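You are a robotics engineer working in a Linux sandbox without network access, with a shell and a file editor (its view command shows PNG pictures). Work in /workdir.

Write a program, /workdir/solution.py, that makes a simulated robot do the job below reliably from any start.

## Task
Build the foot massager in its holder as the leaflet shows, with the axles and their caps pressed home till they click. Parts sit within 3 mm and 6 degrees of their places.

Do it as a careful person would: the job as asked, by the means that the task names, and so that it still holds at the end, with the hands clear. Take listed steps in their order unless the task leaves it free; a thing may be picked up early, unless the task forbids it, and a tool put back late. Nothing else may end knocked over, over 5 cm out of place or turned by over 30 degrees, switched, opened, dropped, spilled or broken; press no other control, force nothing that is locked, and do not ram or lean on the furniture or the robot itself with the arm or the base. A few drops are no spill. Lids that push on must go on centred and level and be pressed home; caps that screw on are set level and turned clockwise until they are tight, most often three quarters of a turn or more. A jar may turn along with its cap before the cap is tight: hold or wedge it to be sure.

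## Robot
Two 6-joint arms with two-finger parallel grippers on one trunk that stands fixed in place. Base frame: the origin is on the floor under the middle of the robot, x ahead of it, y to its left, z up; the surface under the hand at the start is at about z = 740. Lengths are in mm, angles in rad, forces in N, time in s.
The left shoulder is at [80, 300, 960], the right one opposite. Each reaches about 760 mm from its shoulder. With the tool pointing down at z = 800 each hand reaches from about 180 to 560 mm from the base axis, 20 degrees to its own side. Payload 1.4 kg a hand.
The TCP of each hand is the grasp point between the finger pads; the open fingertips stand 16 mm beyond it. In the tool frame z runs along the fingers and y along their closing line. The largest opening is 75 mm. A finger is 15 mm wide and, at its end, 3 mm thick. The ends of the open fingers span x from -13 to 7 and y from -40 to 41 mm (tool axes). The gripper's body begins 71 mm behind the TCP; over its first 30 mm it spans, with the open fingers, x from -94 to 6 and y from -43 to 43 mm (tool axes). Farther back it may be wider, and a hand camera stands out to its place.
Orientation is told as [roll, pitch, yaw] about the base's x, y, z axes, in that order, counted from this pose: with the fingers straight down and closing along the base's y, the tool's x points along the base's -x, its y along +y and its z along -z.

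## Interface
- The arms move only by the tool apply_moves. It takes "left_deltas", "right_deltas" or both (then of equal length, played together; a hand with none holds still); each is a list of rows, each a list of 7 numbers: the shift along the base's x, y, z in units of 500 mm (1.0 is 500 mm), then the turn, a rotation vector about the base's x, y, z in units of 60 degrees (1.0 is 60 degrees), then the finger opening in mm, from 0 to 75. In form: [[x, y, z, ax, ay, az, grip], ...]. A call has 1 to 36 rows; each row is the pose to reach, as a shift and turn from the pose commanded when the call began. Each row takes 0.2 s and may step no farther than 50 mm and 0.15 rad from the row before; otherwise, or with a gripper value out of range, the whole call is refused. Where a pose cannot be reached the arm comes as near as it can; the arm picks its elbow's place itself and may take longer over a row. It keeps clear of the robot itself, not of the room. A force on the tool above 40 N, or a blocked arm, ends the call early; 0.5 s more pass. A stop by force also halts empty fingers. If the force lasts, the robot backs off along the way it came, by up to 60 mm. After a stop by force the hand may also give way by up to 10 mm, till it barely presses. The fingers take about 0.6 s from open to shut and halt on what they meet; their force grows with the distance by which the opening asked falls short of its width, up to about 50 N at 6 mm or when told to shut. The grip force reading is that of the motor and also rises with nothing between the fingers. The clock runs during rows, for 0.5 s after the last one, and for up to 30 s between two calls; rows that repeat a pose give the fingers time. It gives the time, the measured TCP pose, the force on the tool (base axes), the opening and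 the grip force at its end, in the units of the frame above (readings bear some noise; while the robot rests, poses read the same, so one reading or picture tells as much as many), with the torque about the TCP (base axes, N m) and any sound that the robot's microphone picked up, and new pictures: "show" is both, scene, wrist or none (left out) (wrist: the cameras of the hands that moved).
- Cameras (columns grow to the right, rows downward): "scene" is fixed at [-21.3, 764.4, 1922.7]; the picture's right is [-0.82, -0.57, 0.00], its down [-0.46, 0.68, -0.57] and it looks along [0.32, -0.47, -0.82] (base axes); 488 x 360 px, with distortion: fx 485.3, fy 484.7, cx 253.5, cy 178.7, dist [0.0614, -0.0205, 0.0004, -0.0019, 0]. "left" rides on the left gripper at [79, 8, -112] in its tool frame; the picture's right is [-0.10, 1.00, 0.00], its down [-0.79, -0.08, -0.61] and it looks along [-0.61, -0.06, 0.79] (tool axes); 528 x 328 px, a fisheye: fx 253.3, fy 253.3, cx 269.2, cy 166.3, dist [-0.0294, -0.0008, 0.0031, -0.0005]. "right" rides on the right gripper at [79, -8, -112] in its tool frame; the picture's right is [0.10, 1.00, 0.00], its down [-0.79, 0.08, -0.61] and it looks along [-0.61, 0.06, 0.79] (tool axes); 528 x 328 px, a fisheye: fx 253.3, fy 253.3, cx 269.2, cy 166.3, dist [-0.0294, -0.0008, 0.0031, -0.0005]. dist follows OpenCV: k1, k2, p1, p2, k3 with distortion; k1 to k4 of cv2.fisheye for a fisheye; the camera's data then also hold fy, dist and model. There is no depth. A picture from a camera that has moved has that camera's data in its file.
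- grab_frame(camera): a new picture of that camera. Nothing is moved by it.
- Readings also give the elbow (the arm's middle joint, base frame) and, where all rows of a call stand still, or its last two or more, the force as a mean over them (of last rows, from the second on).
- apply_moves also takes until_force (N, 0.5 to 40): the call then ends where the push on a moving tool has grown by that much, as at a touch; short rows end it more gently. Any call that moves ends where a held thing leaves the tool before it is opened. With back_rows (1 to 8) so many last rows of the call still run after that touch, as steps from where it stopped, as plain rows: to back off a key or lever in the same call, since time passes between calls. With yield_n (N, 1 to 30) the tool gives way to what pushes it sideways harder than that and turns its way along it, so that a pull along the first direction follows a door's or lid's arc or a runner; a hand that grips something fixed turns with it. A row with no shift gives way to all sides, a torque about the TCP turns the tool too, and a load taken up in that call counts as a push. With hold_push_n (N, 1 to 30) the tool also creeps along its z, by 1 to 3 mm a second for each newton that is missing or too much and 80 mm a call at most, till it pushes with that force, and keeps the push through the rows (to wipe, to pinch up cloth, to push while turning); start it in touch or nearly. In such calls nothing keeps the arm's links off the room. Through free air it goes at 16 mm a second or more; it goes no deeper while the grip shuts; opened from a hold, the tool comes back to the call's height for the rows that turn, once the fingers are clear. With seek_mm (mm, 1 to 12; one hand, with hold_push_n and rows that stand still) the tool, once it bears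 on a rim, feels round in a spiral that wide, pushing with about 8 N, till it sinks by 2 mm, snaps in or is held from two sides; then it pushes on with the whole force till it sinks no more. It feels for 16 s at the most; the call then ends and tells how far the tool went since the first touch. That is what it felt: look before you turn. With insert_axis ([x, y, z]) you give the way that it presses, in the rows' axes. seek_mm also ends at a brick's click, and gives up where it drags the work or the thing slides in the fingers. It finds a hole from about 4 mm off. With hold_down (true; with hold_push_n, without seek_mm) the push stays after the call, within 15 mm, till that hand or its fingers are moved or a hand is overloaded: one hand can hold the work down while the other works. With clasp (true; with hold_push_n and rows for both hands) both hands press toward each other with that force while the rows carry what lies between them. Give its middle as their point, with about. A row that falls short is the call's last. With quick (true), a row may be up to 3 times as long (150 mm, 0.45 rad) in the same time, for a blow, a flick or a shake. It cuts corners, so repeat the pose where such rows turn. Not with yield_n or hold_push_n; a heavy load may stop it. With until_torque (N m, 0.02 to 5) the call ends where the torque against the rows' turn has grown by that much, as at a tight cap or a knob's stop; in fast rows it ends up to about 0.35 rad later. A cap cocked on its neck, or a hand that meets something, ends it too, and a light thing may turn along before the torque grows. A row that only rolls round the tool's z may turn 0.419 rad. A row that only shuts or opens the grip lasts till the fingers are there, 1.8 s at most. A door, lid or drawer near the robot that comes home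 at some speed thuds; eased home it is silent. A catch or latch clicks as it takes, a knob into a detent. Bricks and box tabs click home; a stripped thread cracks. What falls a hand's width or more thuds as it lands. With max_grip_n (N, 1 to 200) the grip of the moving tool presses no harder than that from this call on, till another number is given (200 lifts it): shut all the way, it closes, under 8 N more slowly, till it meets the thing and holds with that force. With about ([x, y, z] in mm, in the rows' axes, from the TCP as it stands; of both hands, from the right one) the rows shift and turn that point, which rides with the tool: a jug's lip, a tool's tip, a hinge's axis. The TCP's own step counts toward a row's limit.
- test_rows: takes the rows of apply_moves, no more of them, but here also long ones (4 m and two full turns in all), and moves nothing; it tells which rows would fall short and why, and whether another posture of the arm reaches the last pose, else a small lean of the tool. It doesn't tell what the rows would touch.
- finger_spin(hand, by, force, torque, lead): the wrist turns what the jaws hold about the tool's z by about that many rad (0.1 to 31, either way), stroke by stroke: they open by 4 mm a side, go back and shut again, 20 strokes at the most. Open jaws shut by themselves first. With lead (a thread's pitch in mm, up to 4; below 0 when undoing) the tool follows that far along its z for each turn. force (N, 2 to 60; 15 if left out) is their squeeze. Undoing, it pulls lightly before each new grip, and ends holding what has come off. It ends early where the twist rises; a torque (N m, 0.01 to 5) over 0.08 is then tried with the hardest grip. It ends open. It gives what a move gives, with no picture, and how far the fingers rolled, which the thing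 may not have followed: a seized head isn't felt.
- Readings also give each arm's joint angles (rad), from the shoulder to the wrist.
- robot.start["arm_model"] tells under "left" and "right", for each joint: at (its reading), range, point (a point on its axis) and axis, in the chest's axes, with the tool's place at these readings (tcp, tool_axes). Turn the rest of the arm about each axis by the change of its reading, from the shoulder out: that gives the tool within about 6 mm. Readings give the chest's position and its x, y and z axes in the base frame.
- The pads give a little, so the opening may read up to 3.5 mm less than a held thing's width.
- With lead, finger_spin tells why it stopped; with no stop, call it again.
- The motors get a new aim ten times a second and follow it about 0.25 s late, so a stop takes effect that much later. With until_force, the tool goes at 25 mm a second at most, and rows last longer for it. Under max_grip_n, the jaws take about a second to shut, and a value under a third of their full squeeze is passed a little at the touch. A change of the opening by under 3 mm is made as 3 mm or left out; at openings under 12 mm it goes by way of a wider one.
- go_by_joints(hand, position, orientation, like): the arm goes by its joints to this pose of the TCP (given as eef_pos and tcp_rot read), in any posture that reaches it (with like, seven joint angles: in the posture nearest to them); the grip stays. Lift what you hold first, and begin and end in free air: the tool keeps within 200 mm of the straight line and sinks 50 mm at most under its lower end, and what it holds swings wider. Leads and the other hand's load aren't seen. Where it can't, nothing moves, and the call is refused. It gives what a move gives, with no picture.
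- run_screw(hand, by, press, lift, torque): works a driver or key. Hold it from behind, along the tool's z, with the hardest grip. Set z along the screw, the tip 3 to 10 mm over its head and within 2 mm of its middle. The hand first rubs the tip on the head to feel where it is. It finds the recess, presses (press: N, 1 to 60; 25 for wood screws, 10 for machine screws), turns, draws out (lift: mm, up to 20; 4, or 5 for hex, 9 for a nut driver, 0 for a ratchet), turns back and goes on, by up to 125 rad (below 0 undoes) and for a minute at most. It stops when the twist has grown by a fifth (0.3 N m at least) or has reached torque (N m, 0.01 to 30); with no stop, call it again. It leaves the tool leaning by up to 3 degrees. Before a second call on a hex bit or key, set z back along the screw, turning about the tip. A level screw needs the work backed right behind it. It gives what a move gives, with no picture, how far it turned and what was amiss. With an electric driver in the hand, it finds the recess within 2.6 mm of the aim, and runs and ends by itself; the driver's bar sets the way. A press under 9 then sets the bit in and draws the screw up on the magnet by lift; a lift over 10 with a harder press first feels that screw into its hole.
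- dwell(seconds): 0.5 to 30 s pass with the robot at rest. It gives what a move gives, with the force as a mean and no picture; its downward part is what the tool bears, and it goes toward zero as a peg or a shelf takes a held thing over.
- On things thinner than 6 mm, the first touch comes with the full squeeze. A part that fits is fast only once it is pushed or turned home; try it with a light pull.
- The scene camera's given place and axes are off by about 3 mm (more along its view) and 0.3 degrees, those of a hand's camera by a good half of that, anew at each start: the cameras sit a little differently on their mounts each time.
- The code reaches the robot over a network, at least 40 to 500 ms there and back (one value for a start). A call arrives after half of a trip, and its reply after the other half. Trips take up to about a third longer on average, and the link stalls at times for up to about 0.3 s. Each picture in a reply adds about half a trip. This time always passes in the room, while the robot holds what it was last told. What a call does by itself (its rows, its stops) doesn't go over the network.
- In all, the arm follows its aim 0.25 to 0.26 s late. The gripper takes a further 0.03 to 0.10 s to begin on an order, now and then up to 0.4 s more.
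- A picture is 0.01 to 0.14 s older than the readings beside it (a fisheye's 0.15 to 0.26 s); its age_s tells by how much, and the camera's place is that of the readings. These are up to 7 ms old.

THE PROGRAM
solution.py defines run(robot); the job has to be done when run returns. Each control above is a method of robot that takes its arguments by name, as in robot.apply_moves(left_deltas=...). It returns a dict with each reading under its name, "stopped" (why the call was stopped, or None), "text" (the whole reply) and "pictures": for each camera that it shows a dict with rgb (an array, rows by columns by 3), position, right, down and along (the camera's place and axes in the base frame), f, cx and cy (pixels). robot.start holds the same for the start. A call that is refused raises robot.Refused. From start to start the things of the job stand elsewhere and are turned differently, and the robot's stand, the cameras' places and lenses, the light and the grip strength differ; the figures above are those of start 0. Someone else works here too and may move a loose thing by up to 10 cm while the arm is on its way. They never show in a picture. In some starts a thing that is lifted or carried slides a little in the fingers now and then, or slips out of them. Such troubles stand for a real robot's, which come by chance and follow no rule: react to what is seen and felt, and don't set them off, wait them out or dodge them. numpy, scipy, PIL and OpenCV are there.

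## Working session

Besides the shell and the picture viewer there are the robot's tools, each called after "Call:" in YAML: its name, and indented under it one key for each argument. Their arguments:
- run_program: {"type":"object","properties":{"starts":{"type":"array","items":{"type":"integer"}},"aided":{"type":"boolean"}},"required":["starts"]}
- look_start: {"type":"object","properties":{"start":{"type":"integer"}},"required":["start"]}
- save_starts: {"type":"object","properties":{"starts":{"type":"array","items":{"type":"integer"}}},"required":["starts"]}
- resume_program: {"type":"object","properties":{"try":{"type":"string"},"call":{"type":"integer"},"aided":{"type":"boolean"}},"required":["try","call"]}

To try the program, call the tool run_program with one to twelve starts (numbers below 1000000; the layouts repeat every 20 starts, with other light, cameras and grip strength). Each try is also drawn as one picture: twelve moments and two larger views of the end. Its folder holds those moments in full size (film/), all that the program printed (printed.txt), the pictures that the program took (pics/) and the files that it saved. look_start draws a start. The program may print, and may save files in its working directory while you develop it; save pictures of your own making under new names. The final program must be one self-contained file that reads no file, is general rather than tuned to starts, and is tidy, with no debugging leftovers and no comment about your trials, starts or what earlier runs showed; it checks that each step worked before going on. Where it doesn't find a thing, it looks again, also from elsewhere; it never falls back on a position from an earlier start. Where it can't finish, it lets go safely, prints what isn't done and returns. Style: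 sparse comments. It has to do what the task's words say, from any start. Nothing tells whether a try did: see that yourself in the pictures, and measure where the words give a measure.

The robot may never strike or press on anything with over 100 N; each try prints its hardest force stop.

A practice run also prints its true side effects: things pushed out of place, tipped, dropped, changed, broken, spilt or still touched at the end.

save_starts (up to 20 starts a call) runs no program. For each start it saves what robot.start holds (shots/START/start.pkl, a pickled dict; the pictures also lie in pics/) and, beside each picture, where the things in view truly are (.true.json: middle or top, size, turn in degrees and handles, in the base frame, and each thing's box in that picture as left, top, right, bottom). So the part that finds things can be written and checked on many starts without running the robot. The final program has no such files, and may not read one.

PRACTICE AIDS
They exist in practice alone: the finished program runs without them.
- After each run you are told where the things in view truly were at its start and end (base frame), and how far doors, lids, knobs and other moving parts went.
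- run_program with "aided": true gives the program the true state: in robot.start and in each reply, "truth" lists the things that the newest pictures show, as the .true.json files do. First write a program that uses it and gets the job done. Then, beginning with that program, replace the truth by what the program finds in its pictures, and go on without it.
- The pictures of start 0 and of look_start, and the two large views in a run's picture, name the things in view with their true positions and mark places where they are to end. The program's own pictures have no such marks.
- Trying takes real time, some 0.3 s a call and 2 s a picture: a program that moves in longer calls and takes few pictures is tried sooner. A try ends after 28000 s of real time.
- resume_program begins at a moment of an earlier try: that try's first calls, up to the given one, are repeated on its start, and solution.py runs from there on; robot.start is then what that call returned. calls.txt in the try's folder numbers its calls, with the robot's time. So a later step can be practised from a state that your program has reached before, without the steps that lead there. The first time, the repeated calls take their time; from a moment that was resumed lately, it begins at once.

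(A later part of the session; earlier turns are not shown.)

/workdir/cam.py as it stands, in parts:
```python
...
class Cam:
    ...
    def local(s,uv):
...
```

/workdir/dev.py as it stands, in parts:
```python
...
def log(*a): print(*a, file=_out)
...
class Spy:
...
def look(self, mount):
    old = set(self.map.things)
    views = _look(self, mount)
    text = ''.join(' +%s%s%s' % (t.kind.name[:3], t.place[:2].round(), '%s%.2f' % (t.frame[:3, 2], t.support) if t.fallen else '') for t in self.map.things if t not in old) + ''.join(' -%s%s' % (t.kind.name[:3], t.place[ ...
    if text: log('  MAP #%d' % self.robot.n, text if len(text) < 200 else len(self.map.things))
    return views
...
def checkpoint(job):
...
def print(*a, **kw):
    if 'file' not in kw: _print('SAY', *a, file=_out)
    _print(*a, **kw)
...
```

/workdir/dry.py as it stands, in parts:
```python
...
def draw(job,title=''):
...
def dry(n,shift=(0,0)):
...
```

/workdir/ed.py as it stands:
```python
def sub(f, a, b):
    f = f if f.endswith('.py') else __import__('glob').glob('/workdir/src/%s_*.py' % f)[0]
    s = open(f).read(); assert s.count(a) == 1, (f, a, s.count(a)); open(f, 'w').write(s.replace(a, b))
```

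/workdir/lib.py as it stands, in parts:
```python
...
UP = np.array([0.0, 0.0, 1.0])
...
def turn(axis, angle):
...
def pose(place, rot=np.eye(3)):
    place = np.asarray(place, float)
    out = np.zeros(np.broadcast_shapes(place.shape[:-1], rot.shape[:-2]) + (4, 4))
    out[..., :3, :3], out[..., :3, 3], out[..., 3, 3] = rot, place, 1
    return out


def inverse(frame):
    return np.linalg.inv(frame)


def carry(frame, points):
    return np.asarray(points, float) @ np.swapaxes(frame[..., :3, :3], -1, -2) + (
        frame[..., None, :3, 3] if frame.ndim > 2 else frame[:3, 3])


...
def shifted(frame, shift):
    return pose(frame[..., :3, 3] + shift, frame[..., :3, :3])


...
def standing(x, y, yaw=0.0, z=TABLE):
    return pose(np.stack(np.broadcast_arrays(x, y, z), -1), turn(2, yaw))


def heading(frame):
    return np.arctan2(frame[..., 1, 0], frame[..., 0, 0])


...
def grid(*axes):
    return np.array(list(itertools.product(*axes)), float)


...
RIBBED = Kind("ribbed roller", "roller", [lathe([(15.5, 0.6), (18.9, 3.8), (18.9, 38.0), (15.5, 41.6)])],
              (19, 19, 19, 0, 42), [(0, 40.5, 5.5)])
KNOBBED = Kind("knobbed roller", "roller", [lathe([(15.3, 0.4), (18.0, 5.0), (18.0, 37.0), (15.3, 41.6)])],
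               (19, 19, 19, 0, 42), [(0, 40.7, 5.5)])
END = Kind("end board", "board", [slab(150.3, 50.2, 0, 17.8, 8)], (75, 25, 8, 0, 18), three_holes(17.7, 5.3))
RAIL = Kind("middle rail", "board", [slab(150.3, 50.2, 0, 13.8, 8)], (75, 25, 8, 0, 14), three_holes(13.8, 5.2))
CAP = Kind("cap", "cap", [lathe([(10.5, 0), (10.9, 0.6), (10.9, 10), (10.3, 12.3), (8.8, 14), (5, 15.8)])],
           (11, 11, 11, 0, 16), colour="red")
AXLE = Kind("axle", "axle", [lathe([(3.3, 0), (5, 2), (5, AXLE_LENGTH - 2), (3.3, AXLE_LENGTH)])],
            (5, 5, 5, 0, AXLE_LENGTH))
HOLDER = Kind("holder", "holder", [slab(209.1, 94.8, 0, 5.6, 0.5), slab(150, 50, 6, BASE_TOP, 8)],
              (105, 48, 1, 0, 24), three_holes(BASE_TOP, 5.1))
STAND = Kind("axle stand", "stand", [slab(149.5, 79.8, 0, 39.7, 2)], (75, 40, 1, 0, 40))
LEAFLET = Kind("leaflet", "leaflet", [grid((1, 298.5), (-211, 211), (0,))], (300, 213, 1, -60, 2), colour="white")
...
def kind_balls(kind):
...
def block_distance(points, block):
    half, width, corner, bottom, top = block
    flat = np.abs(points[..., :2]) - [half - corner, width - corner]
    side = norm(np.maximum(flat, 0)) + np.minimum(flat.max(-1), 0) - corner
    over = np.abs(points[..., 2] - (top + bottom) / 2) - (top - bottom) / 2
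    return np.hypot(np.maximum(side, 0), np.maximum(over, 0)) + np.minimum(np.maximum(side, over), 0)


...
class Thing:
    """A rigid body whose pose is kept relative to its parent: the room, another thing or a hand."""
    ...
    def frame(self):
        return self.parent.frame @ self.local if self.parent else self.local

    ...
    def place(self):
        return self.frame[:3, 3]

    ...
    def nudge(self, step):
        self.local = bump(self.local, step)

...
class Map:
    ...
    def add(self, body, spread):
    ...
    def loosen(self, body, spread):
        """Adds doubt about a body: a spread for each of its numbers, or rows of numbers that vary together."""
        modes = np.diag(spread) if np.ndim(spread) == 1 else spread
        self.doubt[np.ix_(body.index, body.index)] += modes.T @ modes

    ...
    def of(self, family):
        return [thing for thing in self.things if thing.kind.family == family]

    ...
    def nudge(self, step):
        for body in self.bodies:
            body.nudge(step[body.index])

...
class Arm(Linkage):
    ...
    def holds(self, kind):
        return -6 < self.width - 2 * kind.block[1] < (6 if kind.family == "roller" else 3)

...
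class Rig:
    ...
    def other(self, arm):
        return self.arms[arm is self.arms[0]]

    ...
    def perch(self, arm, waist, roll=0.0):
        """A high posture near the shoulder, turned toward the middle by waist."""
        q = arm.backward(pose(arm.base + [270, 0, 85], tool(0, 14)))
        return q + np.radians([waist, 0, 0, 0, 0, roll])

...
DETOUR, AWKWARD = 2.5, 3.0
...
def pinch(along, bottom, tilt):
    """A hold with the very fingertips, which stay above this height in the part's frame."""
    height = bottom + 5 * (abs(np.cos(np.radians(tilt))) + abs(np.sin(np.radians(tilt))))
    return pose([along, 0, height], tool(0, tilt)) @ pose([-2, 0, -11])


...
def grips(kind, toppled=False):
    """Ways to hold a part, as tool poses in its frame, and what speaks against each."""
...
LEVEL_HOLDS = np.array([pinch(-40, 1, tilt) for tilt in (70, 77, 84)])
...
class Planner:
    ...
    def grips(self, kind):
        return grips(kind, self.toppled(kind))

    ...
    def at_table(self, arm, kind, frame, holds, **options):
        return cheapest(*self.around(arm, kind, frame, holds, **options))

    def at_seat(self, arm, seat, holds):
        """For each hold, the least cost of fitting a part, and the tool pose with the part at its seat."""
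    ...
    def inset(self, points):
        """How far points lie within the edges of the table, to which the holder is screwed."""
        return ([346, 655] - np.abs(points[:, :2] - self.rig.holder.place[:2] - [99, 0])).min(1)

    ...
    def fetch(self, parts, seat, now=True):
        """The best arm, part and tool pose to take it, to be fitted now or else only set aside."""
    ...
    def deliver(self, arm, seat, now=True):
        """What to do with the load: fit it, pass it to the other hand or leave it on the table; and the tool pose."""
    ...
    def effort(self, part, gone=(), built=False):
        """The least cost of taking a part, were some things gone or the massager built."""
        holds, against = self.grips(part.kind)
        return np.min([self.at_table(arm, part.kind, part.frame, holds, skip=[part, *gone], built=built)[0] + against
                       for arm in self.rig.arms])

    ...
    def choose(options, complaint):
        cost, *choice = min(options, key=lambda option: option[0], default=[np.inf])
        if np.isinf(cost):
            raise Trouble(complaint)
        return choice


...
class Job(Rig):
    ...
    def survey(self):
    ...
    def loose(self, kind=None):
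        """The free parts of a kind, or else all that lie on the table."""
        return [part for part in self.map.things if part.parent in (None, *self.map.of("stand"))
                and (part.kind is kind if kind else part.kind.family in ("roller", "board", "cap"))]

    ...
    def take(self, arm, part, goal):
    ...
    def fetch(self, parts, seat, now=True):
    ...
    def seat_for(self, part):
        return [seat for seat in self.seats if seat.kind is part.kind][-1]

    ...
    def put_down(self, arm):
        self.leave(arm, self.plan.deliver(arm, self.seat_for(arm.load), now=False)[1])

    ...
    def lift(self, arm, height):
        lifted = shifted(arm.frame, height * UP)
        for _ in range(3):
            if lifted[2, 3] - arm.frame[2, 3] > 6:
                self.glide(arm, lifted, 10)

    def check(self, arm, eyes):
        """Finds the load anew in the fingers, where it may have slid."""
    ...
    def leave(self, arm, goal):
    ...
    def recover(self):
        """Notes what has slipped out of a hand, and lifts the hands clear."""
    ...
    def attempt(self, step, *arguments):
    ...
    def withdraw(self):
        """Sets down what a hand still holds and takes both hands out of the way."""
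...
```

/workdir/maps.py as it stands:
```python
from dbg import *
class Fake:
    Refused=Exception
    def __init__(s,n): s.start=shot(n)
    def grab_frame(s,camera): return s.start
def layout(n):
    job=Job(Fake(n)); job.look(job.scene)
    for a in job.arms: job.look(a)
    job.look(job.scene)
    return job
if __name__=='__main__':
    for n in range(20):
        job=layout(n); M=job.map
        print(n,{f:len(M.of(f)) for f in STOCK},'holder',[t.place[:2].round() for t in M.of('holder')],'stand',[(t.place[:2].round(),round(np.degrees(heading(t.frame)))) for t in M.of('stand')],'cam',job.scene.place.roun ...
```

```bash
cd /workdir && nproc && cat > t24.py <<'E'
# how often is a part out of reach after being shifted by 3..10 cm?
import dry
from dry import *
rng=np.random.default_rng(1); OUT=[]
_move=dry.move
def free(job,part,frame):
    balls=kind_balls(part.kind); c=carry(frame,balls[:,:3])
    return job.plan.inset(c).min()>15 and all(np.all(block_distance(carry(inverse(t.frame),c),t.kind.block)>balls[:,3]+8) for t in job.map.things if t is not part)
def move(job,parts,seat,now):
    arm,part,goal=job.plan.fetch(parts,seat,now)
    if not part.parent and not getattr(part,'touched',0):
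        part.touched=1; home=part.local.copy()
        for k in range(16 if part.kind.family=='board' else 3):
            for _ in range(30):
                a=rng.uniform(0,6.283); f=shifted(home,rng.uniform(30,100)*np.array([np.cos(a),np.sin(a),0]))
                if free(job,part,f): break
            else: continue
            part.local=f
            built=part.kind.family!='board'
            e=job.plan.effort(part); e2=e if e<8 else job.plan.effort(part,job.loose())
            OUT.append((N,part.kind.name,f,e,e2,[(t.kind.name,t.frame) for t in job.map.things if t is not part] if e>8 else None))
        part.local=home
    return _move(job,parts,seat,now)
dry.move=move
for N in map(int,sys.argv[1:]):
    OUT=[]; dry.dry(N); pickle.dump(OUT,open('/tmp/mc%d.pkl'%N,'wb'))
E
time (seq 0 19 | OMP_NUM_THREADS=1 OPENBLAS_NUM_THREADS=1 xargs -P 4 -n 1 python3 t24.py > /tmp/t24.txt 2>&1); cat /tmp/t24.txt | cut -c1-200
python3 - <<'E'
import pickle,numpy as np
O=[o for n in range(20) for o in pickle.load(open('/tmp/mc%d.pkl'%n,'rb'))]
for k in sorted({o[1] for o in O}):
    e=np.array([o[3:5] for o in O if o[1]==k]); print(k,len(e),'now>8: %.3f inf: %.3f | cleared>8: %.3f inf %.3f'%((e[:,0]>8).mean(),np.isinf(e[:,0]).mean(),(e[:,1]>8).mean(),np.isinf(e[:,1]).mean()))
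for o in O:
    if o[4]>8: print(o[0],o[1],o[2][:2,3].round(),round(np.degrees(np.arctan2(o[2][1,0],o[2][0,0]))),np.round(o[3:5],1))
E
```

```text
2
Traceback (most recent call last):
  File "/workdir/t24.py", line 5, in <module>
    _move=dry.move
          ^^^^^^^^
AttributeError: 'function' object has no attribute 'move'
Traceback (most recent call last):
  File "/workdir/t24.py", line 5, in <module>
    _move=dry.move
          ^^^^^^^^
AttributeError: 'function' object has no attribute 'move'
Traceback (most recent call last):
  File "/workdir/t24.py", line 5, in <module>
    _move=dry.move
          ^^^^^^^^
AttributeError: 'function' object has no attribute 'move'
Traceback (most recent call last):
  File "/workdir/t24.py", line 5, in <module>
    _move=dry.move
          ^^^^^^^^
AttributeError: 'function' object has no attribute 'move'
Traceback (most recent call last):
  File "/workdir/t24.py", line 5, in <module>
    _move=dry.move
          ^^^^^^^^
AttributeError: 'function' object has no attribute 'move'
Traceback (most recent call last):
  File "/workdir/t24.py", line 5, in <module>
    _move=dry.move
          ^^^^^^^^
AttributeError: 'function' object has no attribute 'move'
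Traceback (most recent call last):
  File "/workdir/t24.py", line 5, in <module>
    _move=dry.move
          ^^^^^^^^
AttributeError: 'function' object has no attribute 'move'
Traceback (most recent call last):
  File "/workdir/t24.py", line 5, in <module>
    _move=dry.move
          ^^^^^^^^
AttributeError: 'function' object has no attribute 'move'
Traceback (most recent call last):
  File "/workdir/t24.py", line 5, in <module>
    _move=dry.move
          ^^^^^^^^
AttributeError: 'function' object has no attribute 'move'
Traceback (most recent call last):
  File "/workdir/t24.py", line 5, in <module>
    _move=dry.move
          ^^^^^^^^
AttributeError: 'function' object has no attribute 'move'
Traceback (most recent call last):
  File "/workdir/t24.py", line 5, in <module>
    _move=dry.move
          ^^^^^^^^
AttributeError: 'function' object has no attribute 'move'
Traceback (most recent call last):
  File "/workdir/t24.py", line 5, in <module>
    _move=dry.move
          ^^^^^^^^
AttributeError: 'function' object has no attribute 'move'
Traceback (most recent call last):
  File "/workdir/t24.py", line 5, in <module>
    _move=dry.move
          ^^^^^^^^
AttributeError: 'function' object has no attribute 'move'
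Traceback (most recent call last):
  File "/workdir/t24.py", line 5, in <module>
    _move=dry.move
          ^^^^^^^^
AttributeError: 'function' object has no attribute 'move'
Traceback (most recent call last):
  File "/workdir/t24.py", line 5, in <module>
    _move=dry.move
          ^^^^^^^^
AttributeError: 'function' object has no attribute 'move'
Traceback (most recent call last):
  File "/workdir/t24.py", line 5, in <module>
    _move=dry.move
          ^^^^^^^^
AttributeError: 'function' object has no attribute 'move'
Traceback (most recent call last):
  File "/workdir/t24.py", line 5, in <module>
    _move=dry.move
          ^^^^^^^^
AttributeError: 'function' object has no attribute 'move'
Traceback (most recent call last):
  File "/workdir/t24.py", line 5, in <module>
    _move=dry.move
          ^^^^^^^^
AttributeError: 'function' object has no attribute 'move'
Traceback (most recent call last):
  File "/workdir/t24.py", line 5, in <module>
    _move=dry.move
          ^^^^^^^^
AttributeError: 'function' object has no attribute 'move'
Traceback (most recent call last):
  File "/workdir/t24.py", line 5, in <module>
    _move=dry.move
          ^^^^^^^^
AttributeError: 'function' object has no attribute 'move'
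real	0m5.514s
user	0m9.970s
sys	0m0.914s
Traceback (most recent call last):
  File "<stdin>", line 2, in <module>
FileNotFoundError: [Errno 2] No such file or directory: '/tmp/mc0.pkl'
```

```bash
cd /workdir && sed -i 's/^import dry$/import dry as D/; s/_move=dry.move/_move=D.move/; s/^dry.move=move/D.move=move/; s/dry.dry(N)/D.dry(N)/' t24.py && cat > t24s.py <<'E'
import pickle,numpy as np
O=[o for n in range(20) for o in pickle.load(open('/tmp/mc%d.pkl'%n,'rb'))]
for k in sorted({o[1] for o in O}):
    e=np.array([o[3:5] for o in O if o[1]==k]); print(k,len(e),'now>8: %.3f inf: %.3f | cleared>8: %.3f inf %.3f'%((e[:,0]>8).mean(),np.isinf(e[:,0]).mean(),(e[:,1]>8).mean(),np.isinf(e[:,1]).mean()))
for o in O:
    if o[4]>8: print(o[0],o[1],o[2][:2,3].round(),round(np.degrees(np.arctan2(o[2][1,0],o[2][0,0]))),np.round(o[3:5],1))
E
time (seq 0 19 | OMP_NUM_THREADS=1 OPENBLAS_NUM_THREADS=1 xargs -P 2 -n 1 python3 t24.py > /tmp/t24.txt 2>&1); cat /tmp/t24.txt | cut -c1-160 | head -30; python3 t24s.py
```

```text
1  l l r1(36) | l l l | l l r | l | l l l | l r l | l | l1 r1 l1 | 40s
0  S[502. 104.]l[380. -75.] l l l | l l l | l l r | r | l l r | l l l | l | l1 l1 r1 | 57s
2  S[308.   0.]l[455. 405.] l l r | r l l | r r r | l | l l l | r l r | r<-2> | l1 r1 ? | 52s
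3  r r r | l r r | l r r | l<3>l | r r r | l r l | l | r1 r1 r1 | 45s
4  S[ 507. -138.]r[365. 120.] r r r | r l r | l l r | r | r l l | l r r | r | r1 l1 r1 | 54s
5  l l l | l l l | l r l | r | l l r | l l r | l | l1 l3 ? | 46s
6  r r r | r r r | r r r | r>l | r r r | r r r | r>l | r1 r1 r1 | 47s
7  r4(24) r3(28) r3(30) | l l r | l l r | l>r | l l r | l r r | l>r | l1 l1 r1 | 53s
8  l l r | l l r | l l l | l1 | l l l | l l r | l | l1 l1 r1 | 44s
9  S[505. -13.]r[ 530. -375.] l r l | l l l | l l r | r | l l l | l rl r | ll | r1 r1 l1 | 72s
10  S[ 581. -113.]r[290. 210.] r r r | r r r | r r r | r1 | r r r | l r r | r1 | r1 r1 r1 | 54s
11  S[613. 141.]l[560. 360.] l l l | l l l | l l l | l1 | l l r | l r r | l1 | l1 l1 l1 | 59s
12  r1(36) r1(36) r | r r r | r r r | r>l | r l r | l l l | r>l | r1 r1 r1 | 46s
13  r r r | r r r | r r r | r1 | r r r | l l r | r | r1 r1 r1 | 37s
14  l l r | r l l | r l l | r | l l r | r l l | l | l1 r1 r1 | 47s
16  l r r | l r l | l l l | l | r l r | l r l | l | l1 r1 l1 | 44s
15  l l r | l l l | l l r | l | l l r | r rl l | l1 | r1 l1 l1 | 61s
17  l l r1(36) | l l l | l l r | r | l l r | l r r | r | l1 l1 r1 | 40s
18  r r r | r l r | r l r | l | r r r | l r r | ll | r1 r1 r3 | 58s
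19  S[ 643. -144.]r[275. 210.] r r r | r r r | r r r | r1 | l r r | l r r | r | r1 r1 r1 | 53s
cap 174 now>8: 0.011 inf: 0.011 | cleared>8: 0.011 inf 0.011
end board 320 now>8: 0.009 inf: 0.009 | cleared>8: 0.009 inf 0.009
knobbed roller 360 now>8: 0.017 inf: 0.017 | cleared>8: 0.017 inf 0.017
middle rail 320 now>8: 0.072 inf: 0.047 | cleared>8: 0.066 inf 0.047
ribbed roller 360 now>8: 0.000 inf: 0.000 | cleared>8: 0.000 inf 0.000
2 middle rail [229. -40.] -91 [9.7 9.7]
2 middle rail [200.  39.] -91 [inf inf]
2 middle rail [166. -49.] -91 [inf inf]
2 middle rail [189.  15.] -91 [inf inf]
2 middle rail [215.  62.] -91 [inf inf]
2 middle rail [165. -57.] -91 [inf inf]
2 middle rail [219.  77.] -91 [inf inf]
2 middle rail [202.  -9.] -91 [inf inf]
2 middle rail [217.  83.] -91 [inf inf]
2 middle rail [166.  60.] -91 [inf inf]
2 middle rail [191. -10.] -91 [inf inf]
2 knobbed roller [ 161. -180.] -95 [inf inf]
2 end board [198. 316.] -90 [inf inf]
2 end board [188. 299.] -90 [inf inf]
2 end board [226. 303.] -90 [inf inf]
5 middle rail [216.  86.] 84 [inf inf]
5 middle rail [209.  50.] 84 [inf inf]
5 middle rail [200.  13.] 84 [inf inf]
5 middle rail [222.  60.] 84 [12.4 12.4]
5 middle rail [224.  37.] 84 [10.1 10.1]
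5 knobbed roller [149. 163.] 155 [inf inf]
5 cap [155. -39.] -2 [inf inf]
6 middle rail [ 623. -205.] 63 [11.8 11.8]
6 cap [ 770. -497.] 1 [inf inf]
11 knobbed roller [737. -84.] -83 [inf inf]
11 knobbed roller [725. -49.] -83 [inf inf]
14 knobbed roller [ 170. -206.] -74 [inf inf]
15 middle rail [194. 101.] -115 [inf inf]
15 middle rail [196.  78.] -115 [12.7 12.7]
15 middle rail [197. 136.] -115 [inf inf]
15 knobbed roller [164. -84.] -124 [inf inf]
18 middle rail [ 225. -188.] 85 [10. 10.]
real	8m49.772s
user	16m51.087s
sys	0m7.966s
```

```bash
cd /workdir && grep -n "def hand_over" -A22 src/50*.py && grep -n "def tool" -A8 src/*.py && grep -n "FIXTURES" -B1 -A6 src/[1-6]*.py | head -60 && cat src/60*.py | sed -n 1,142p
```

```text
115:    def hand_over(self, thing, parent):
116-        size, frame = len(self.doubt), thing.frame
117-        before = thing.slope(size)
118-        thing.parent, thing.local = parent, inverse(parent.frame) @ frame if parent else frame
119-        after = thing.slope(size)
120-        own = after[:, thing.index].copy()
121-        after[:, thing.index] = 0
122-        change = np.eye(size)
123-        change[thing.index] = own.T @ (before - after)
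124-        self.doubt = change @ self.doubt @ change.T
125-
126-    def of(self, family):
127-        return [thing for thing in self.things if thing.kind.family == family]
128-
129-    def relative(self, body, other):
130-        """How the pose of body as seen from other depends on the estimate."""
131-        size = len(self.doubt)
132-        return body.slope(size) - lever(body.frame[:3, 3] - other.frame[:3, 3]) @ other.slope(size)
133-
134-    def nudge(self, step):
135-        for body in self.bodies:
136-            body.nudge(step[body.index])
137-
src/10_geometry.py:94:def tool(yaw, tilt):
src/10_geometry.py-95-    """Fingers leaning from straight down toward the heading yaw by tilt, their closing line level."""
src/10_geometry.py-96-    return turn(2, yaw) @ turn(1, -np.radians(tilt)) @ DOWN
src/10_geometry.py-97-
src/10_geometry.py-98-
src/10_geometry.py-99-def grid(*axes):
src/10_geometry.py-100-    return np.array(list(itertools.product(*axes)), float)
src/10_geometry.py-101-
src/10_geometry.py-102-
src/20_shapes.py-51-# The robot's shelf, trunk and shoulders, with the margin that it keeps.
src/20_shapes.py:52:FIXTURES = [(pose([40, 0, 800]), (129, 449, 1, 0, 63)), (pose([0, 0, 800]), (50, 50, 50, 0, 900)),
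src/20_shapes.py-53-            (pose([60, 300, 800]), (67, 67, 67, 0, 220)), (pose([60, -300, 800]), (67, 67, 67, 0, 220))]
src/20_shapes.py-54-
src/20_shapes.py-55-
src/20_shapes.py-56-def shelved(eye, rays):
src/20_shapes.py-57-    """Whether the rays from eye meet the robot's shelf."""
src/20_shapes.py-58-    ends = [(corner - eye) / (rays + 1e-9) for corner in ([-84, -444, 800], [166, 444, 860])]
--
src/60_arm.py-86-        room = np.min([(block_distance(carry(inverse(frame), centres[:, some]), block) - radii[some]).min(1)
src/60_arm.py:87:                       for frame, block in FIXTURES], 0)
src/60_arm.py-88-        good = (norm(strain[:, :3]) < 205) & (norm(strain[:, 3:]) < 0.68) & (room > 9) & (self.leeway(aims) > 0.03)
src/60_arm.py-89-        return 10 + 2 * np.cumprod(good.reshape(len(forces), -1), 0).sum(0)
src/60_arm.py-90-
src/60_arm.py-91-    def holds(self, kind):
src/60_arm.py-92-        return -6 < self.width - 2 * kind.block[1] < (6 if kind.family == "roller" else 3)
src/60_arm.py-93-
FRICTION = np.array([0.0065, 0.013, 0.0095, 0.016, 0.015, 0.019])
WOBBLE = np.array([0.9, 0.9, 0.9, 0.003, 0.003, 0.003])
STICTION = np.array([1.1, 1.3, 1.5, 1.3, 1.9, 1.1])
SELF_SPAN = np.array([1, 1, 1, 150, 150, 150])
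SHOULDER, UPPER_BALLS = np.eye(6)[1], 5


def camera_frame(picture):
    axes = np.array([picture["right"], picture["down"], picture["along"]], float).T
    return pose(picture["position"], Rotation.from_matrix(axes).as_matrix())


class Arm(Linkage):
    """One arm: its readings, where its hand truly is, and rows that lead each joint by its friction."""

    def __init__(self, side, start):
        super().__init__(-1 if side == "left" else 1)
        self.side, self.index, self.load, self.grip = side, None, None, 75.0
        self.play, self.wobble, self.aim, self.adrift = np.zeros(6), np.zeros(6), None, False
        self.stiction = np.tile(STICTION, (2, 1))
        self.read(start)
        self.camera = inverse(self.reading) @ camera_frame(start["pictures"][side])

    def read(self, reply):
        side = self.side
        rot = Rotation.from_euler("xyz", reply[side + "_tcp_rot"]).as_matrix()
        self.width, self.force = reply[side + "_gripper_width"], np.array(reply[side + "_force"], float)
        self.reckon(pose(reply[side + "_eef_pos"], rot @ DOWN), np.delete(reply[side + "_joint angles"], 2))

    def reckon(self, reading, q):
        weight = np.array([6, 6, 6, 2000, 2000, 2000])
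        slope = np.vstack([self.jacobian(q) * weight[:, None], 3000 * np.eye(6)])
        self.q = q + np.linalg.lstsq(slope, np.r_[gap(reading, self.forward(q)) * weight, np.zeros(6)], None)[0]
        self.reading, self.aim = reading, self.q.copy() if self.aim is None else self.aim
        self.play = np.clip((self.aim - self.q) / self.drag(self.q), -1, 1)
        self.nudge(np.zeros(len(self.faults) + 6))

    def drag(self, q):
        """How far each moving joint trails its aim."""
        return FRICTION + 0.12 * np.abs(self.weight(q)) / JOINT_STIFFNESS

    def nudge(self, step):
        self.faults, self.wobble = self.faults + step[:-6], self.wobble + step[-6:]
        self.frame = bump(self.truly(self.q, self.play), self.wobble)
        self.angles = self.q + self.faults[21:] * self.play
        self.rates = None

    def slope(self, size):
        if self.rates is None:
            tries = self.truly(self.q, self.play, self.faults + np.diag(FAULT_SPREAD) * 0.01)
            self.rates = np.c_[gap(tries, self.truly(self.q, self.play)).T / (FAULT_SPREAD * 0.01), np.eye(6)]
        rows = np.zeros((6, size))
        rows[:, self.index] = self.rates
        return rows

    def hulls(self, from_hand):
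        """What of the arm may hide things in a picture."""
        hulls = [carry(self.frame, hull) for hull in hand_hulls(self.width)]
        if not from_hand:
            cube, (_, points, axes) = grid(*[(-32, 32)] * 3), self.chain(self.q)
            joints = [*points[1:5], points[4] - 60 * self.sign * axes[4], carry(self.frame, [-44, 0, -100])]
            hulls += [np.vstack([a + cube, b + cube]) for a, b in zip(joints, joints[1:])]
            hulls.append(carry(self.frame, grid((0, 102), (-20, 20), (-137, -107))))
        return hulls

    def balls(self, q, opening, load=None):
        """Centres and radii of spheres that cover the arm, the motor jutting from its wrist, the hand and its load."""
        hand = hand_balls(opening, self.sign)
        if load is not None:
            hand = np.vstack([hand, load])
        frame, (_, joints, axes) = self.truly(q), self.chain(q)
        links = [joints[..., k, :] + share * (joints[..., k + 1, :] - joints[..., k, :])
                 for k, count in ((1, UPPER_BALLS), (2, 6), (3, 2)) for share in np.arange(count) / count]
        wrist = frame[..., :3, 3] - frame[..., :3, :3] @ HAND
        motor = [wrist - out * self.sign * axes[..., 4, :] for out in (0, 42, 68)]
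        centres = np.concatenate([np.stack(links + motor, -2), carry(frame, hand[:, :3])], -2)
        return centres, np.r_[np.full(len(links), 52), 50, 42, 42, hand[:, 3]]

    def might(self, q):
        """For each posture, the hardest push whose aim is free and near enough not to count as a blocked arm."""
        forces = np.arange(12, 43, 2)
        aims = self.pushing(q, forces[:, None, None]).reshape(-1, 6)
        strain = gap(self.forward(aims), np.tile(self.forward(q), (len(forces), 1, 1)))
        centres, radii = self.balls(aims, 30)
        some = ((radii > 10) | (np.arange(len(radii)) % 6 == 0)) & (np.arange(len(radii)) >= UPPER_BALLS)
        room = np.min([(block_distance(carry(inverse(frame), centres[:, some]), block) - radii[some]).min(1)
                       for frame, block in FIXTURES], 0)
        good = (norm(strain[:, :3]) < 205) & (norm(strain[:, 3:]) < 0.68) & (room > 9) & (self.leeway(aims) > 0.03)
        return 10 + 2 * np.cumprod(good.reshape(len(forces), -1), 0).sum(0)

    def holds(self, kind):
        return -6 < self.width - 2 * kind.block[1] < (6 if kind.family == "roller" else 3)

    def load_balls(self):
        return gripped(self.load.kind, self.load.local) if self.load else None

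    def line(self, goal):
        """Postures along the straight way to the true pose goal."""
        step = gap(goal, self.frame)
        shares = np.linspace(0, 1, int(norm(step * SELF_SPAN) / 5) + 2)[1:, None]
        return self.posture(bump(self.frame, shares * step - self.wobble))

    def aims(self, postures):
        """What to ask of the joints to pass through the postures; a joint that turns back first crosses its play."""
        aims, last, play = [self.aim], self.angles, self.play
        busy = np.abs(postures - last).max(0) > 0.15 * FRICTION
        for q, lead in zip(postures, self.drag(postures) - self.faults[21:]):
            play = np.where(busy & (np.abs(q - last) > 1e-4), np.sign(q - last), play * busy)
            aims += [last + lead * play, q + lead * play]
            last = q
        return np.array(aims)

    def spaced(self, aims, pace):
        """One aim for each row, at most pace mm apart."""
        frames = self.forward(aims)
        steps = gap(frames[1:], frames[:-1])
        way = np.r_[0, np.cumsum(np.maximum(norm(steps[:, :3]) / pace, norm(steps[:, 3:]) / 0.12) + 1e-9)]
        marks = np.linspace(0, way[-1], int(way[-1]) + 2)[1:]
        return np.stack([np.interp(marks, way, joint) for joint in aims.T], 1)

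    def rows(self, aims):
        steps = gap(self.forward(aims), self.forward(self.aim)) / np.repeat([500, np.pi / 3], 3)
        return np.c_[steps, np.full(len(steps), self.grip)].tolist()

    def pulse(self, step):
        """Aims that jolt the joints over their friction by this small step and leave them without strain."""
        way = np.sign(step)
        jolt = way * self.stiction[(way > 0) * 1, range(6)] * self.drag(self.q) + step * [1, 1.6, 1.6, 1.6, 2.2, 2]
        jolt /= max(1, *norm((self.jacobian(self.q) @ jolt).reshape(2, 3)) / [40, 0.11])
        slow = np.where(np.arange(6) == 0, jolt, step)
        return self.q + np.array([0 * step, jolt, slow, slow, step])

    def learn(self, step, went):
        short = (np.abs(step) - went * np.sign(step) + 0.002 * (went * np.sign(step) < 0.001)) * (step != 0)
        which = (step > 0) * 1, range(6)
        self.stiction[which] += np.clip(0.7 * short / self.drag(self.q), -0.25, 0.25)
        self.stiction = np.clip(self.stiction, 0.6 * STICTION, 1.5 * STICTION)


def gripped(kind, local):
    balls = kind_balls(kind)
    return np.c_[carry(local, balls[:, :3]), balls[:, 3]]
```

```bash
cd /workdir && cat > t25.py <<'E'
from dry import *
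O=[o for n in range(20) for o in pickle.load(open('/tmp/mc%d.pkl'%n,'rb')) if o[3]>8]
K={k.name:k for k in (RIBBED,KNOBBED,END,RAIL,CAP,HOLDER,STAND,LEAFLET,AXLE)}
o=[o for o in O if o[0]==6 and 'rail' in o[1]][0]
O.append((6,o[1],standing(632,-357,np.radians(63)),np.inf,np.inf,o[5]))
tilts=[-30,-20,-10,0,*range(10,56,5)]
def leaning(along,bottom,tilt,lean):
    R=pose([along,0,bottom+25*abs(np.sin(np.radians(lean)))],turn(0,np.radians(lean)))
    return R@pinch(0,0,tilt)
sets={'dense':[pinch(a,2,t) for t in [-50,-40]+tilts+[60,65] for a in (-60,-42,-23,0,23,42,60)],
 'lean8':[leaning(a,2,t,l) for t in tilts+[60] for a in (-60,-23,0,23,60) for l in (-8,8)]}
for n,name,f,e,e2,things in O:
    if K[name].family!='board': continue
    job=Job(Fake(n)); M=job.map
    for k,fr in things: M.add(Thing(K[k],fr),np.ones(6))
    job.holder=M.of('holder')[0]
    for a in job.arms: a.q=job.perch(a,-25); a.nudge(np.zeros(len(a.index)))
    part=M.add(Thing(K[name],f),np.ones(6))
    row=[]
    for tag,H in sets.items():
        H=np.array(H); c=np.min([job.plan.at_table(a,part.kind,f,H,skip=[part])[0] for a in job.arms],0); k=c.argmin()
        row.append('%s %4.1f (%d, x%d z%s)'%(tag,c[k],np.isfinite(c).sum(),H[k][0,3],H[k][:3,2]))
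    print(n,name,f[:2,3].round(),round(np.degrees(heading(f))),'%.1f'%e,*row,flush=True)
E
python3 t25.py
```

```text
2 middle rail [229. -40.] -91 9.7 dense  8.5 (82, x63 z[-0.17  0.   -0.98]) lean8  0.6 (124, x-60 z[ 0.26 -0.13 -0.96])
2 middle rail [200.  39.] -91 inf dense  inf (0, x-50 z[-0.77  0.   -0.64]) lean8  inf (0, x-52 z[-0.5  -0.12 -0.86])
2 middle rail [166. -49.] -91 inf dense  inf (0, x-50 z[-0.77  0.   -0.64]) lean8  inf (0, x-52 z[-0.5  -0.12 -0.86])
2 middle rail [189.  15.] -91 inf dense  inf (0, x-50 z[-0.77  0.   -0.64]) lean8  inf (0, x-52 z[-0.5  -0.12 -0.86])
2 middle rail [215.  62.] -91 inf dense  inf (0, x-50 z[-0.77  0.   -0.64]) lean8  inf (0, x-52 z[-0.5  -0.12 -0.86])
2 middle rail [165. -57.] -91 inf dense  inf (0, x-50 z[-0.77  0.   -0.64]) lean8  inf (0, x-52 z[-0.5  -0.12 -0.86])
2 middle rail [219.  77.] -91 inf dense  inf (0, x-50 z[-0.77  0.   -0.64]) lean8  9.3 (37, x-60 z[ 0.26 -0.13 -0.96])
2 middle rail [202.  -9.] -91 inf dense  inf (0, x-50 z[-0.77  0.   -0.64]) lean8  inf (0, x-52 z[-0.5  -0.12 -0.86])
2 middle rail [217.  83.] -91 inf dense  inf (0, x-50 z[-0.77  0.   -0.64]) lean8  inf (0, x-52 z[-0.5  -0.12 -0.86])
2 middle rail [166.  60.] -91 inf dense  inf (0, x-50 z[-0.77  0.   -0.64]) lean8  inf (0, x-52 z[-0.5  -0.12 -0.86])
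2 middle rail [191. -10.] -91 inf dense  inf (0, x-50 z[-0.77  0.   -0.64]) lean8  inf (0, x-52 z[-0.5  -0.12 -0.86])
2 end board [198. 316.] -90 inf dense  inf (0, x-50 z[-0.77  0.   -0.64]) lean8  inf (0, x-52 z[-0.5  -0.12 -0.86])
2 end board [188. 299.] -90 inf dense  inf (0, x-50 z[-0.77  0.   -0.64]) lean8  inf (0, x-52 z[-0.5  -0.12 -0.86])
2 end board [226. 303.] -90 inf dense  inf (0, x-50 z[-0.77  0.   -0.64]) lean8  2.2 (120, x60 z[ 0.17  0.14 -0.98])
5 middle rail [216.  86.] 84 inf dense  inf (0, x-50 z[-0.77  0.   -0.64]) lean8  2.8 (29, x67 z[-0.5   0.12 -0.86])
5 middle rail [209.  50.] 84 inf dense  inf (0, x-50 z[-0.77  0.   -0.64]) lean8  inf (0, x-52 z[-0.5  -0.12 -0.86])
5 middle rail [200.  13.] 84 inf dense  inf (0, x-50 z[-0.77  0.   -0.64]) lean8  inf (0, x-52 z[-0.5  -0.12 -0.86])
5 middle rail [222.  60.] 84 12.4 dense  7.7 (5, x65 z[-0.34  0.   -0.94]) lean8  0.6 (72, x-65 z[ 0.64 -0.11 -0.76])
5 middle rail [224.  37.] 84 10.1 dense  7.5 (11, x65 z[-0.34  0.   -0.94]) lean8  0.4 (84, x-65 z[ 0.64 -0.11 -0.76])
6 middle rail [ 644. -318.] 63 10.9 dense 10.6 (3, x-65 z[ 0.64  0.   -0.77]) lean8  0.3 (30, x-64 z[ 0.57 -0.11 -0.81])
6 middle rail [ 623. -205.] 63 11.8 dense  8.3 (3, x65 z[-0.34  0.   -0.94]) lean8  0.8 (12, x-67 z[ 0.77  0.09 -0.64])
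15 middle rail [194. 101.] -115 inf dense  1.8 (5, x65 z[-0.34  0.   -0.94]) lean8  0.4 (13, x65 z[-0.34  0.13 -0.93])
15 middle rail [196.  78.] -115 12.7 dense  0.4 (7, x67 z[-0.5   0.   -0.87]) lean8  0.4 (15, x63 z[-0.17  0.14 -0.98])
15 middle rail [197. 136.] -115 inf dense  1.1 (4, x65 z[-0.34  0.   -0.94]) lean8  0.4 (15, x63 z[-0.17  0.14 -0.98])
18 middle rail [ 225. -188.] 85 10.0 dense  4.2 (16, x67 z[-0.5   0.   -0.87]) lean8  0.4 (104, x-65 z[ 0.64 -0.11 -0.76])
18 middle rail [ 226. -130.] 85 8.2 dense  3.6 (21, x67 z[-0.5   0.   -0.87]) lean8  0.3 (110, x-65 z[ 0.64 -0.11 -0.76])
6 middle rail [ 632. -357.] 63 inf dense  inf (0, x-50 z[-0.77  0.   -0.64]) lean8  0.3 (34, x-64 z[ 0.57 -0.11 -0.81])
```

```bash
cd /workdir && cp -r src src_046 && cat ed.py && python3 - <<'E'
from ed import sub
sub('80','''                 for tilt, along in grid(tilts, (0,) if kind is CAP else (-60, -23, 0, 23))]
''','''                 for tilt, along in grid(tilts, (0,) if kind is CAP else (-60, -23, 0, 23))]
    if kind.family == "board":
        found += [(pose(25 * SKEW * UP, turn(0, side * SKEW)) @ pinch(along, 2, tilt), 5)
                  for tilt, along, side in grid(tilts, (-60, -23, 23, 60), (1, -1))]
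''')
sub('80','''DETOUR, AWKWARD = 2.5, 3.0
''','''DETOUR, AWKWARD = 2.5, 3.0
# At the edge of its reach the hand takes a board leaning sideways by this much, but only to set it down nearer.
SKEW = 0.14
''')
sub('80','''(np.abs(frames[..., 2, 1]) < 0.15), 0, np.inf)''','''(np.abs(frames[..., 2, 1]) < 1.5 * SKEW), 0, np.inf)''')
sub('80','''        cost = np.where(np.abs(frames[..., 2, 1]) < 0.5, 0, np.inf)
''','''        cost = np.where(square(kind, frames), 0, np.inf)
''')
sub('80','''        return np.where(by_its_end, self.at_seat(self.rig.other(arm), seat, LEVEL_HOLDS)[0].min() + DETOUR, np.inf)
''','''        cost = self.at_seat(self.rig.other(arm), seat, LEVEL_HOLDS)[0].min() + DETOUR
        return np.where(by_its_end & square(seat.kind, holds), cost, np.inf)
''')
sub('80','''def turns(kind):
''','''def square(kind, holds):
    """Whether the fingers close squarely across the upright part."""
    return np.abs(holds[..., 2, 1]) < (0.7 * SKEW if kind.family == "board" else 0.5)


def turns(kind):
''')
sub('90','''        self.map.loosen(part, np.r_[0.7, 2, 0.7, np.array([0.03, 0.02, 0.03]) * (kind is not CAP)])
''','''        twist = np.array([0.03, 0.02, 0.03]) + abs(goal[2, 1]) * np.array([0.5, 0, 0.5])
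        self.map.loosen(part, np.r_[0.7, 2, 0.7, twist * (kind is not CAP)])
''')
E
cat exp10.py | head -50; cat exp14.py | head -40; cat build.py
```

```text
def sub(f, a, b):
    f = f if f.endswith('.py') else __import__('glob').glob('/workdir/src/%s_*.py' % f)[0]
    s = open(f).read(); assert s.count(a) == 1, (f, a, s.count(a)); open(f, 'w').write(s.replace(a, b))
# practice only: lets a carried part fall, to exercise the recovery
CAP_CALLS, CAP_WALL = 1500, 5600
_fit = Job.fit
def fit(job, arm, seat, goal):
    if not hasattr(job, 'drops'):
        rng = np.random.default_rng(int(abs(job.robot.start['left_eef_pos'][0] * 10 + job.robot.start['right_eef_pos'][1] * 1000)))
        index = lambda *families: [k for k, s in enumerate(job.seats) if s.kind.family in families]
        job.drops = {int(rng.choice(index('roller'))): rng.choice([0.03, 0.3]), int(rng.choice(index(rng.choice(['axle', 'cap', 'cap', 'board'])))): rng.choice([0.03, 0.3])}
        log('DROPS', job.drops)
    share = job.drops.pop(job.seats.index(seat), None)
    if share is not None:
        postures = arm.posture(shifted(goal, (seat.entry + seat.hover) * UP)[None])
        job.make_way(arm, postures)
        way = job.route(arm, postures[0])
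        job.drive(arm, way[:max(1, int(len(way) * share))])
        log('DROP #%d' % job.robot.n, seat, arm.load.place.round())
        job.grip(arm, arm.width + 10); job.grip(arm, 0)
        raise Trouble('let fall on purpose')
    return _fit(job, arm, seat, goal)
Job.fit = fit
# practice only: an axle that sticks, then one that falls back into the stand
_lift = Job.lift
COUNT = [0]
def lift(job, arm, height):
    if arm.load and arm.load.kind is AXLE and height == 52:
        COUNT[0] += 1
        if COUNT[0] == 1: return _lift(job, arm, 12)
        if COUNT[0] == 3:
            _lift(job, arm, 20); job.grip(arm, 30)
            job.glide(arm, arm.frame @ pose([0, 0, -30])); job.grip(arm, 0); log('DROPPED BACK #%d' % job.robot.n)
            raise Trouble('let fall on purpose')
    return _lift(job, arm, height)
Job.lift = lift
import glob,sys,base64,zlib
def source(upto='99'):
    return '\n\n\n'.join(open(f).read().strip('\n') for f in sorted(glob.glob('/workdir/src/*.py')) if f.split('/')[-1][:2]<=upto)+'\n'
if __name__=='__main__':
    s=source()
    for extra in sys.argv[1:]:
        if extra.endswith('.pkl'): s+='\n\nimport base64,zlib,io\nSTATE=io.BytesIO(zlib.decompress(base64.b64decode(%r)))\n'%base64.b64encode(zlib.compress(open(extra,'rb').read()))
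        else: s+='\n\n'+open(extra).read()
    open('/workdir/solution.py','w').write(s)
    compile(s,'solution.py','exec')
    open('/workdir/lib.py','w').write(source())
    print(len(s.split('\n')),'lines')
```

```bash
cd /workdir && cat > exp17.py <<'E'
# practice only: boards taken with leaning holds
def run(robot):
    import traceback
    job = Job(Spy(robot)); P = job.plan
    try:
        job.survey(); checkpoint(job)
        for k in range(3):
            for kind in (RAIL, END):
                try:
                    job.look(job.scene)
                    part = job.loose(kind)[0]; holds, against = P.grips(kind); holds = holds[against == 5]
                    far = [standing(*(a.base[:2] + r * turn(2, w)[:2, 0]), w + y) for a in job.arms for r in (560, 590) for w in np.arange(-0.5, 0.8, 0.12) * a.sign for y in (1.1, -1.1)]
                    balls = kind_balls(kind)
                    far = [f for f in far if P.inset(carry(f, balls[:, :3])).min() > 10 and all(np.all(block_distance(carry(inverse(t.frame) @ f, balls[:, :3]), t.kind.block) > balls[:, 3] + 12) for t in job.map.things if t is not part)]
                    options = []
                    for arm in job.arms:
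                        cost, frames = P.at_table(arm, kind, part.frame, holds, skip=[part])
                        if k == 0 and kind is RAIL:
                            for f in far:
                                there = P.at_table(arm, kind, f, holds, skip=[part])[0]
                                c = cost + there; options.append((c.min(), arm, frames[c.argmin()], f))
                        c = cost + job.draw.random(len(cost)) * 2
                        options.append((c.min() + 20, arm, frames[c.argmin()], None))
                    arm, goal, spot = P.choose(options, 'none')
                    log('SKEW #%d' % job.robot.n, kind.name, arm.side, part.place.round(), 'hold', (inverse(part.frame) @ goal)[:3, 3].round(), goal[:3, 2], goal[2, 1].round(2))
                    job.sounds = ''
                    job.take(arm, part, goal)
                    log('  lean after take', inverse(part.local)[2, 1].round(3), 'tool', arm.frame[2, 1].round(3))
                    job.lift(arm, 52); job.check(arm, [arm])
                    log('  lean after lift', inverse(part.local)[2, 1].round(3), 'width', arm.width, 'hold', inverse(part.local)[:3, 3].round(1), 'sup', round(part.support, 2))
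                    if spot is not None and np.isfinite(P.at_table(arm, kind, spot, inverse(part.local)[None])[0][0]):
                        job.leave(arm, P.at_table(arm, kind, spot, inverse(part.local)[None])[1][0])
                    else:
                        log('  deliver', P.deliver(arm, job.seat_for(part))[0])
                        job.put_down(arm)
                    log('  left #%d' % job.robot.n, part.place.round(), round(np.degrees(heading(part.frame))), 'heard', job.sounds, part in job.map.things)
                except Trouble as e:
                    print('TROUBLE', e); job.recover()
                    for arm in job.arms:
                        if arm.load: job.attempt(job.put_down, arm)
        job.withdraw()
    except Exception as e:
        log(traceback.format_exc()); print('FAILED', e)
E
python3 build.py dev.py exp17.py
```

```text
2417 lines
```

Call:
run_program:
  starts: [6,2]

```text
start 6: the program ran to its end; ended at 338 s after 159 calls; force stops 0; side effects: none; picture: runs/047_start6/film.png
truly, at the start (base frame, mm): ribbed roller middle [379.0, -276.0, 761.0], turned -6.0 degrees; knobbed roller middle [475.0, -420.0, 761.0], turned -63.0 degrees; ribbed roller middle [296.0, -217.0, 761.0], turned 63.0 degrees; knobbed roller middle [374.0, -352.0, 761.0], turned -18.0 degrees; ribbed roller middle [515.0, 194.0, 761.0], turned -74.0 degrees; knobbed roller middle [347.0, -132.0, 761.0], turned 124.0 degrees; middle rail middle [627.0, -288.0, 747.0], turned 63.0 degrees; knobbed roller middle [344.0, -593.0, 761.0], turned 109.0 degrees; ribbed roller middle [562.0, 80.0, 761.0], turned -149.0 degrees; knobbed roller middle [576.0, -460.0, 761.0], turned 172.0 degrees; ribbed roller middle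 [444.0, -617.0, 761.0], turned -33.0 degrees; knobbed roller middle [516.0, -90.0, 761.0], turned 18.0 degrees; ribbed roller middle [610.0, -20.0, 761.0], turned -19.0 degrees; end board middle [401.0, 53.0, 749.0], turned -142.0 degrees; wooden axle middle [529.0, -526.0, 860.0], turned -88.0 degrees; wooden axle middle [531.0, -574.0, 860.0], turned -88.0 degrees
truly, at the end (base frame, mm): ribbed roller middle [379.0, -276.0, 761.0], turned -6.0 degrees; knobbed roller middle [475.0, -420.0, 761.0], turned -63.0 degrees; ribbed roller middle [296.0, -217.0, 761.0], turned 63.0 degrees; knobbed roller middle [374.0, -352.0, 761.0], turned -18.0 degrees; ribbed roller middle [515.0, 194.0, 761.0], turned -74.0 degrees; knobbed roller middle [347.0, -132.0, 761.0], turned 124.0 degrees; middle rail middle [417.0, 208.0, 747.0], turned -150.0 degrees; knobbed roller middle [344.0, -593.0, 761.0], turned 109.0 degrees; ribbed roller middle [562.0, 80.0, 761.0], turned -149.0 degrees; knobbed roller middle [576.0, -460.0, 761.0], turned 172.0 degrees; ribbed roller middle [444.0, -617.0, 761.0], turned -33.0 degrees; knobbed roller middle [516.0, -90.0, 761.0], turned 18.0 degrees; ribbed roller middle [610.0, -20.0, 761.0], turned -19.0 degrees; end board middle [481.0, 13.0, 749.0], turned -180.0 degrees; wooden axle middle [529.0, -526.0, 860.0], turned -88.0 degrees; wooden axle middle [531.0, -574.0, 860.0], turned -88.0 degrees

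start 2: the program ran to its end; ended at 299 s after 158 calls; force stops 0; side effects: none; picture: runs/047_start2/film.png
truly, at the start (base frame, mm): ribbed roller middle [277.0, 190.0, 761.0], turned 111.0 degrees; knobbed roller middle [214.0, -158.0, 761.0], turned -95.0 degrees; ribbed roller middle [509.0, -26.0, 761.0], turned -156.0 degrees; knobbed roller middle [317.0, -273.0, 761.0], turned -161.0 degrees; ribbed roller middle [323.0, 265.0, 761.0], turned -100.0 degrees; knobbed roller middle [291.0, -122.0, 761.0], turned -23.0 degrees; middle rail middle [242.0, -3.0, 747.0], turned -91.0 degrees; knobbed roller middle [393.0, -406.0, 761.0], turned -62.0 degrees; ribbed roller middle [498.0, 39.0, 761.0], turned -167.0 degrees; knobbed roller middle [480.0, -89.0, 761.0], turned -10.0 degrees; ribbed roller middle [278.0, -350.0, 761.0], turned -133.0 degrees; knobbed roller middle [353.0, 404.0, 761.0], turned 93.0 degrees; ribbed roller middle [355.0, 207.0, 761.0], turned -2.0 degrees; end board middle [230.0, 378.0, 749.0], turned -90.0 degrees; wooden axle middle [462.0, -192.0, 860.0], turned -85.0 degrees; wooden axle middle [466.0, -240.0, 860.0], turned -85.0 degrees
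truly, at the end (base frame, mm): ribbed roller middle [277.0, 190.0, 761.0], turned 111.0 degrees; knobbed roller middle [214.0, -158.0, 761.0], turned -95.0 degrees; ribbed roller middle [509.0, -26.0, 761.0], turned -156.0 degrees; knobbed roller middle [317.0, -273.0, 761.0], turned -161.0 degrees; ribbed roller middle [323.0, 265.0, 761.0], turned -100.0 degrees; knobbed roller middle [291.0, -122.0, 761.0], turned -23.0 degrees; middle rail middle [558.0, 369.0, 747.0], turned 30.0 degrees; knobbed roller middle [393.0, -406.0, 761.0], turned -62.0 degrees; ribbed roller middle [498.0, 39.0, 761.0], turned -167.0 degrees; knobbed roller middle [480.0, -89.0, 761.0], turned -10.0 degrees; ribbed roller middle [278.0, -350.0, 761.0], turned -133.0 degrees; knobbed roller middle [353.0, 404.0, 761.0], turned 93.0 degrees; ribbed roller middle [355.0, 207.0, 761.0], turned -2.0 degrees; end board middle [498.0, 220.0, 749.0], turned 150.0 degrees; wooden axle middle [462.0, -192.0, 860.0], turned -85.0 degrees; wooden axle middle [466.0, -240.0, 860.0], turned -85.0 degrees
```

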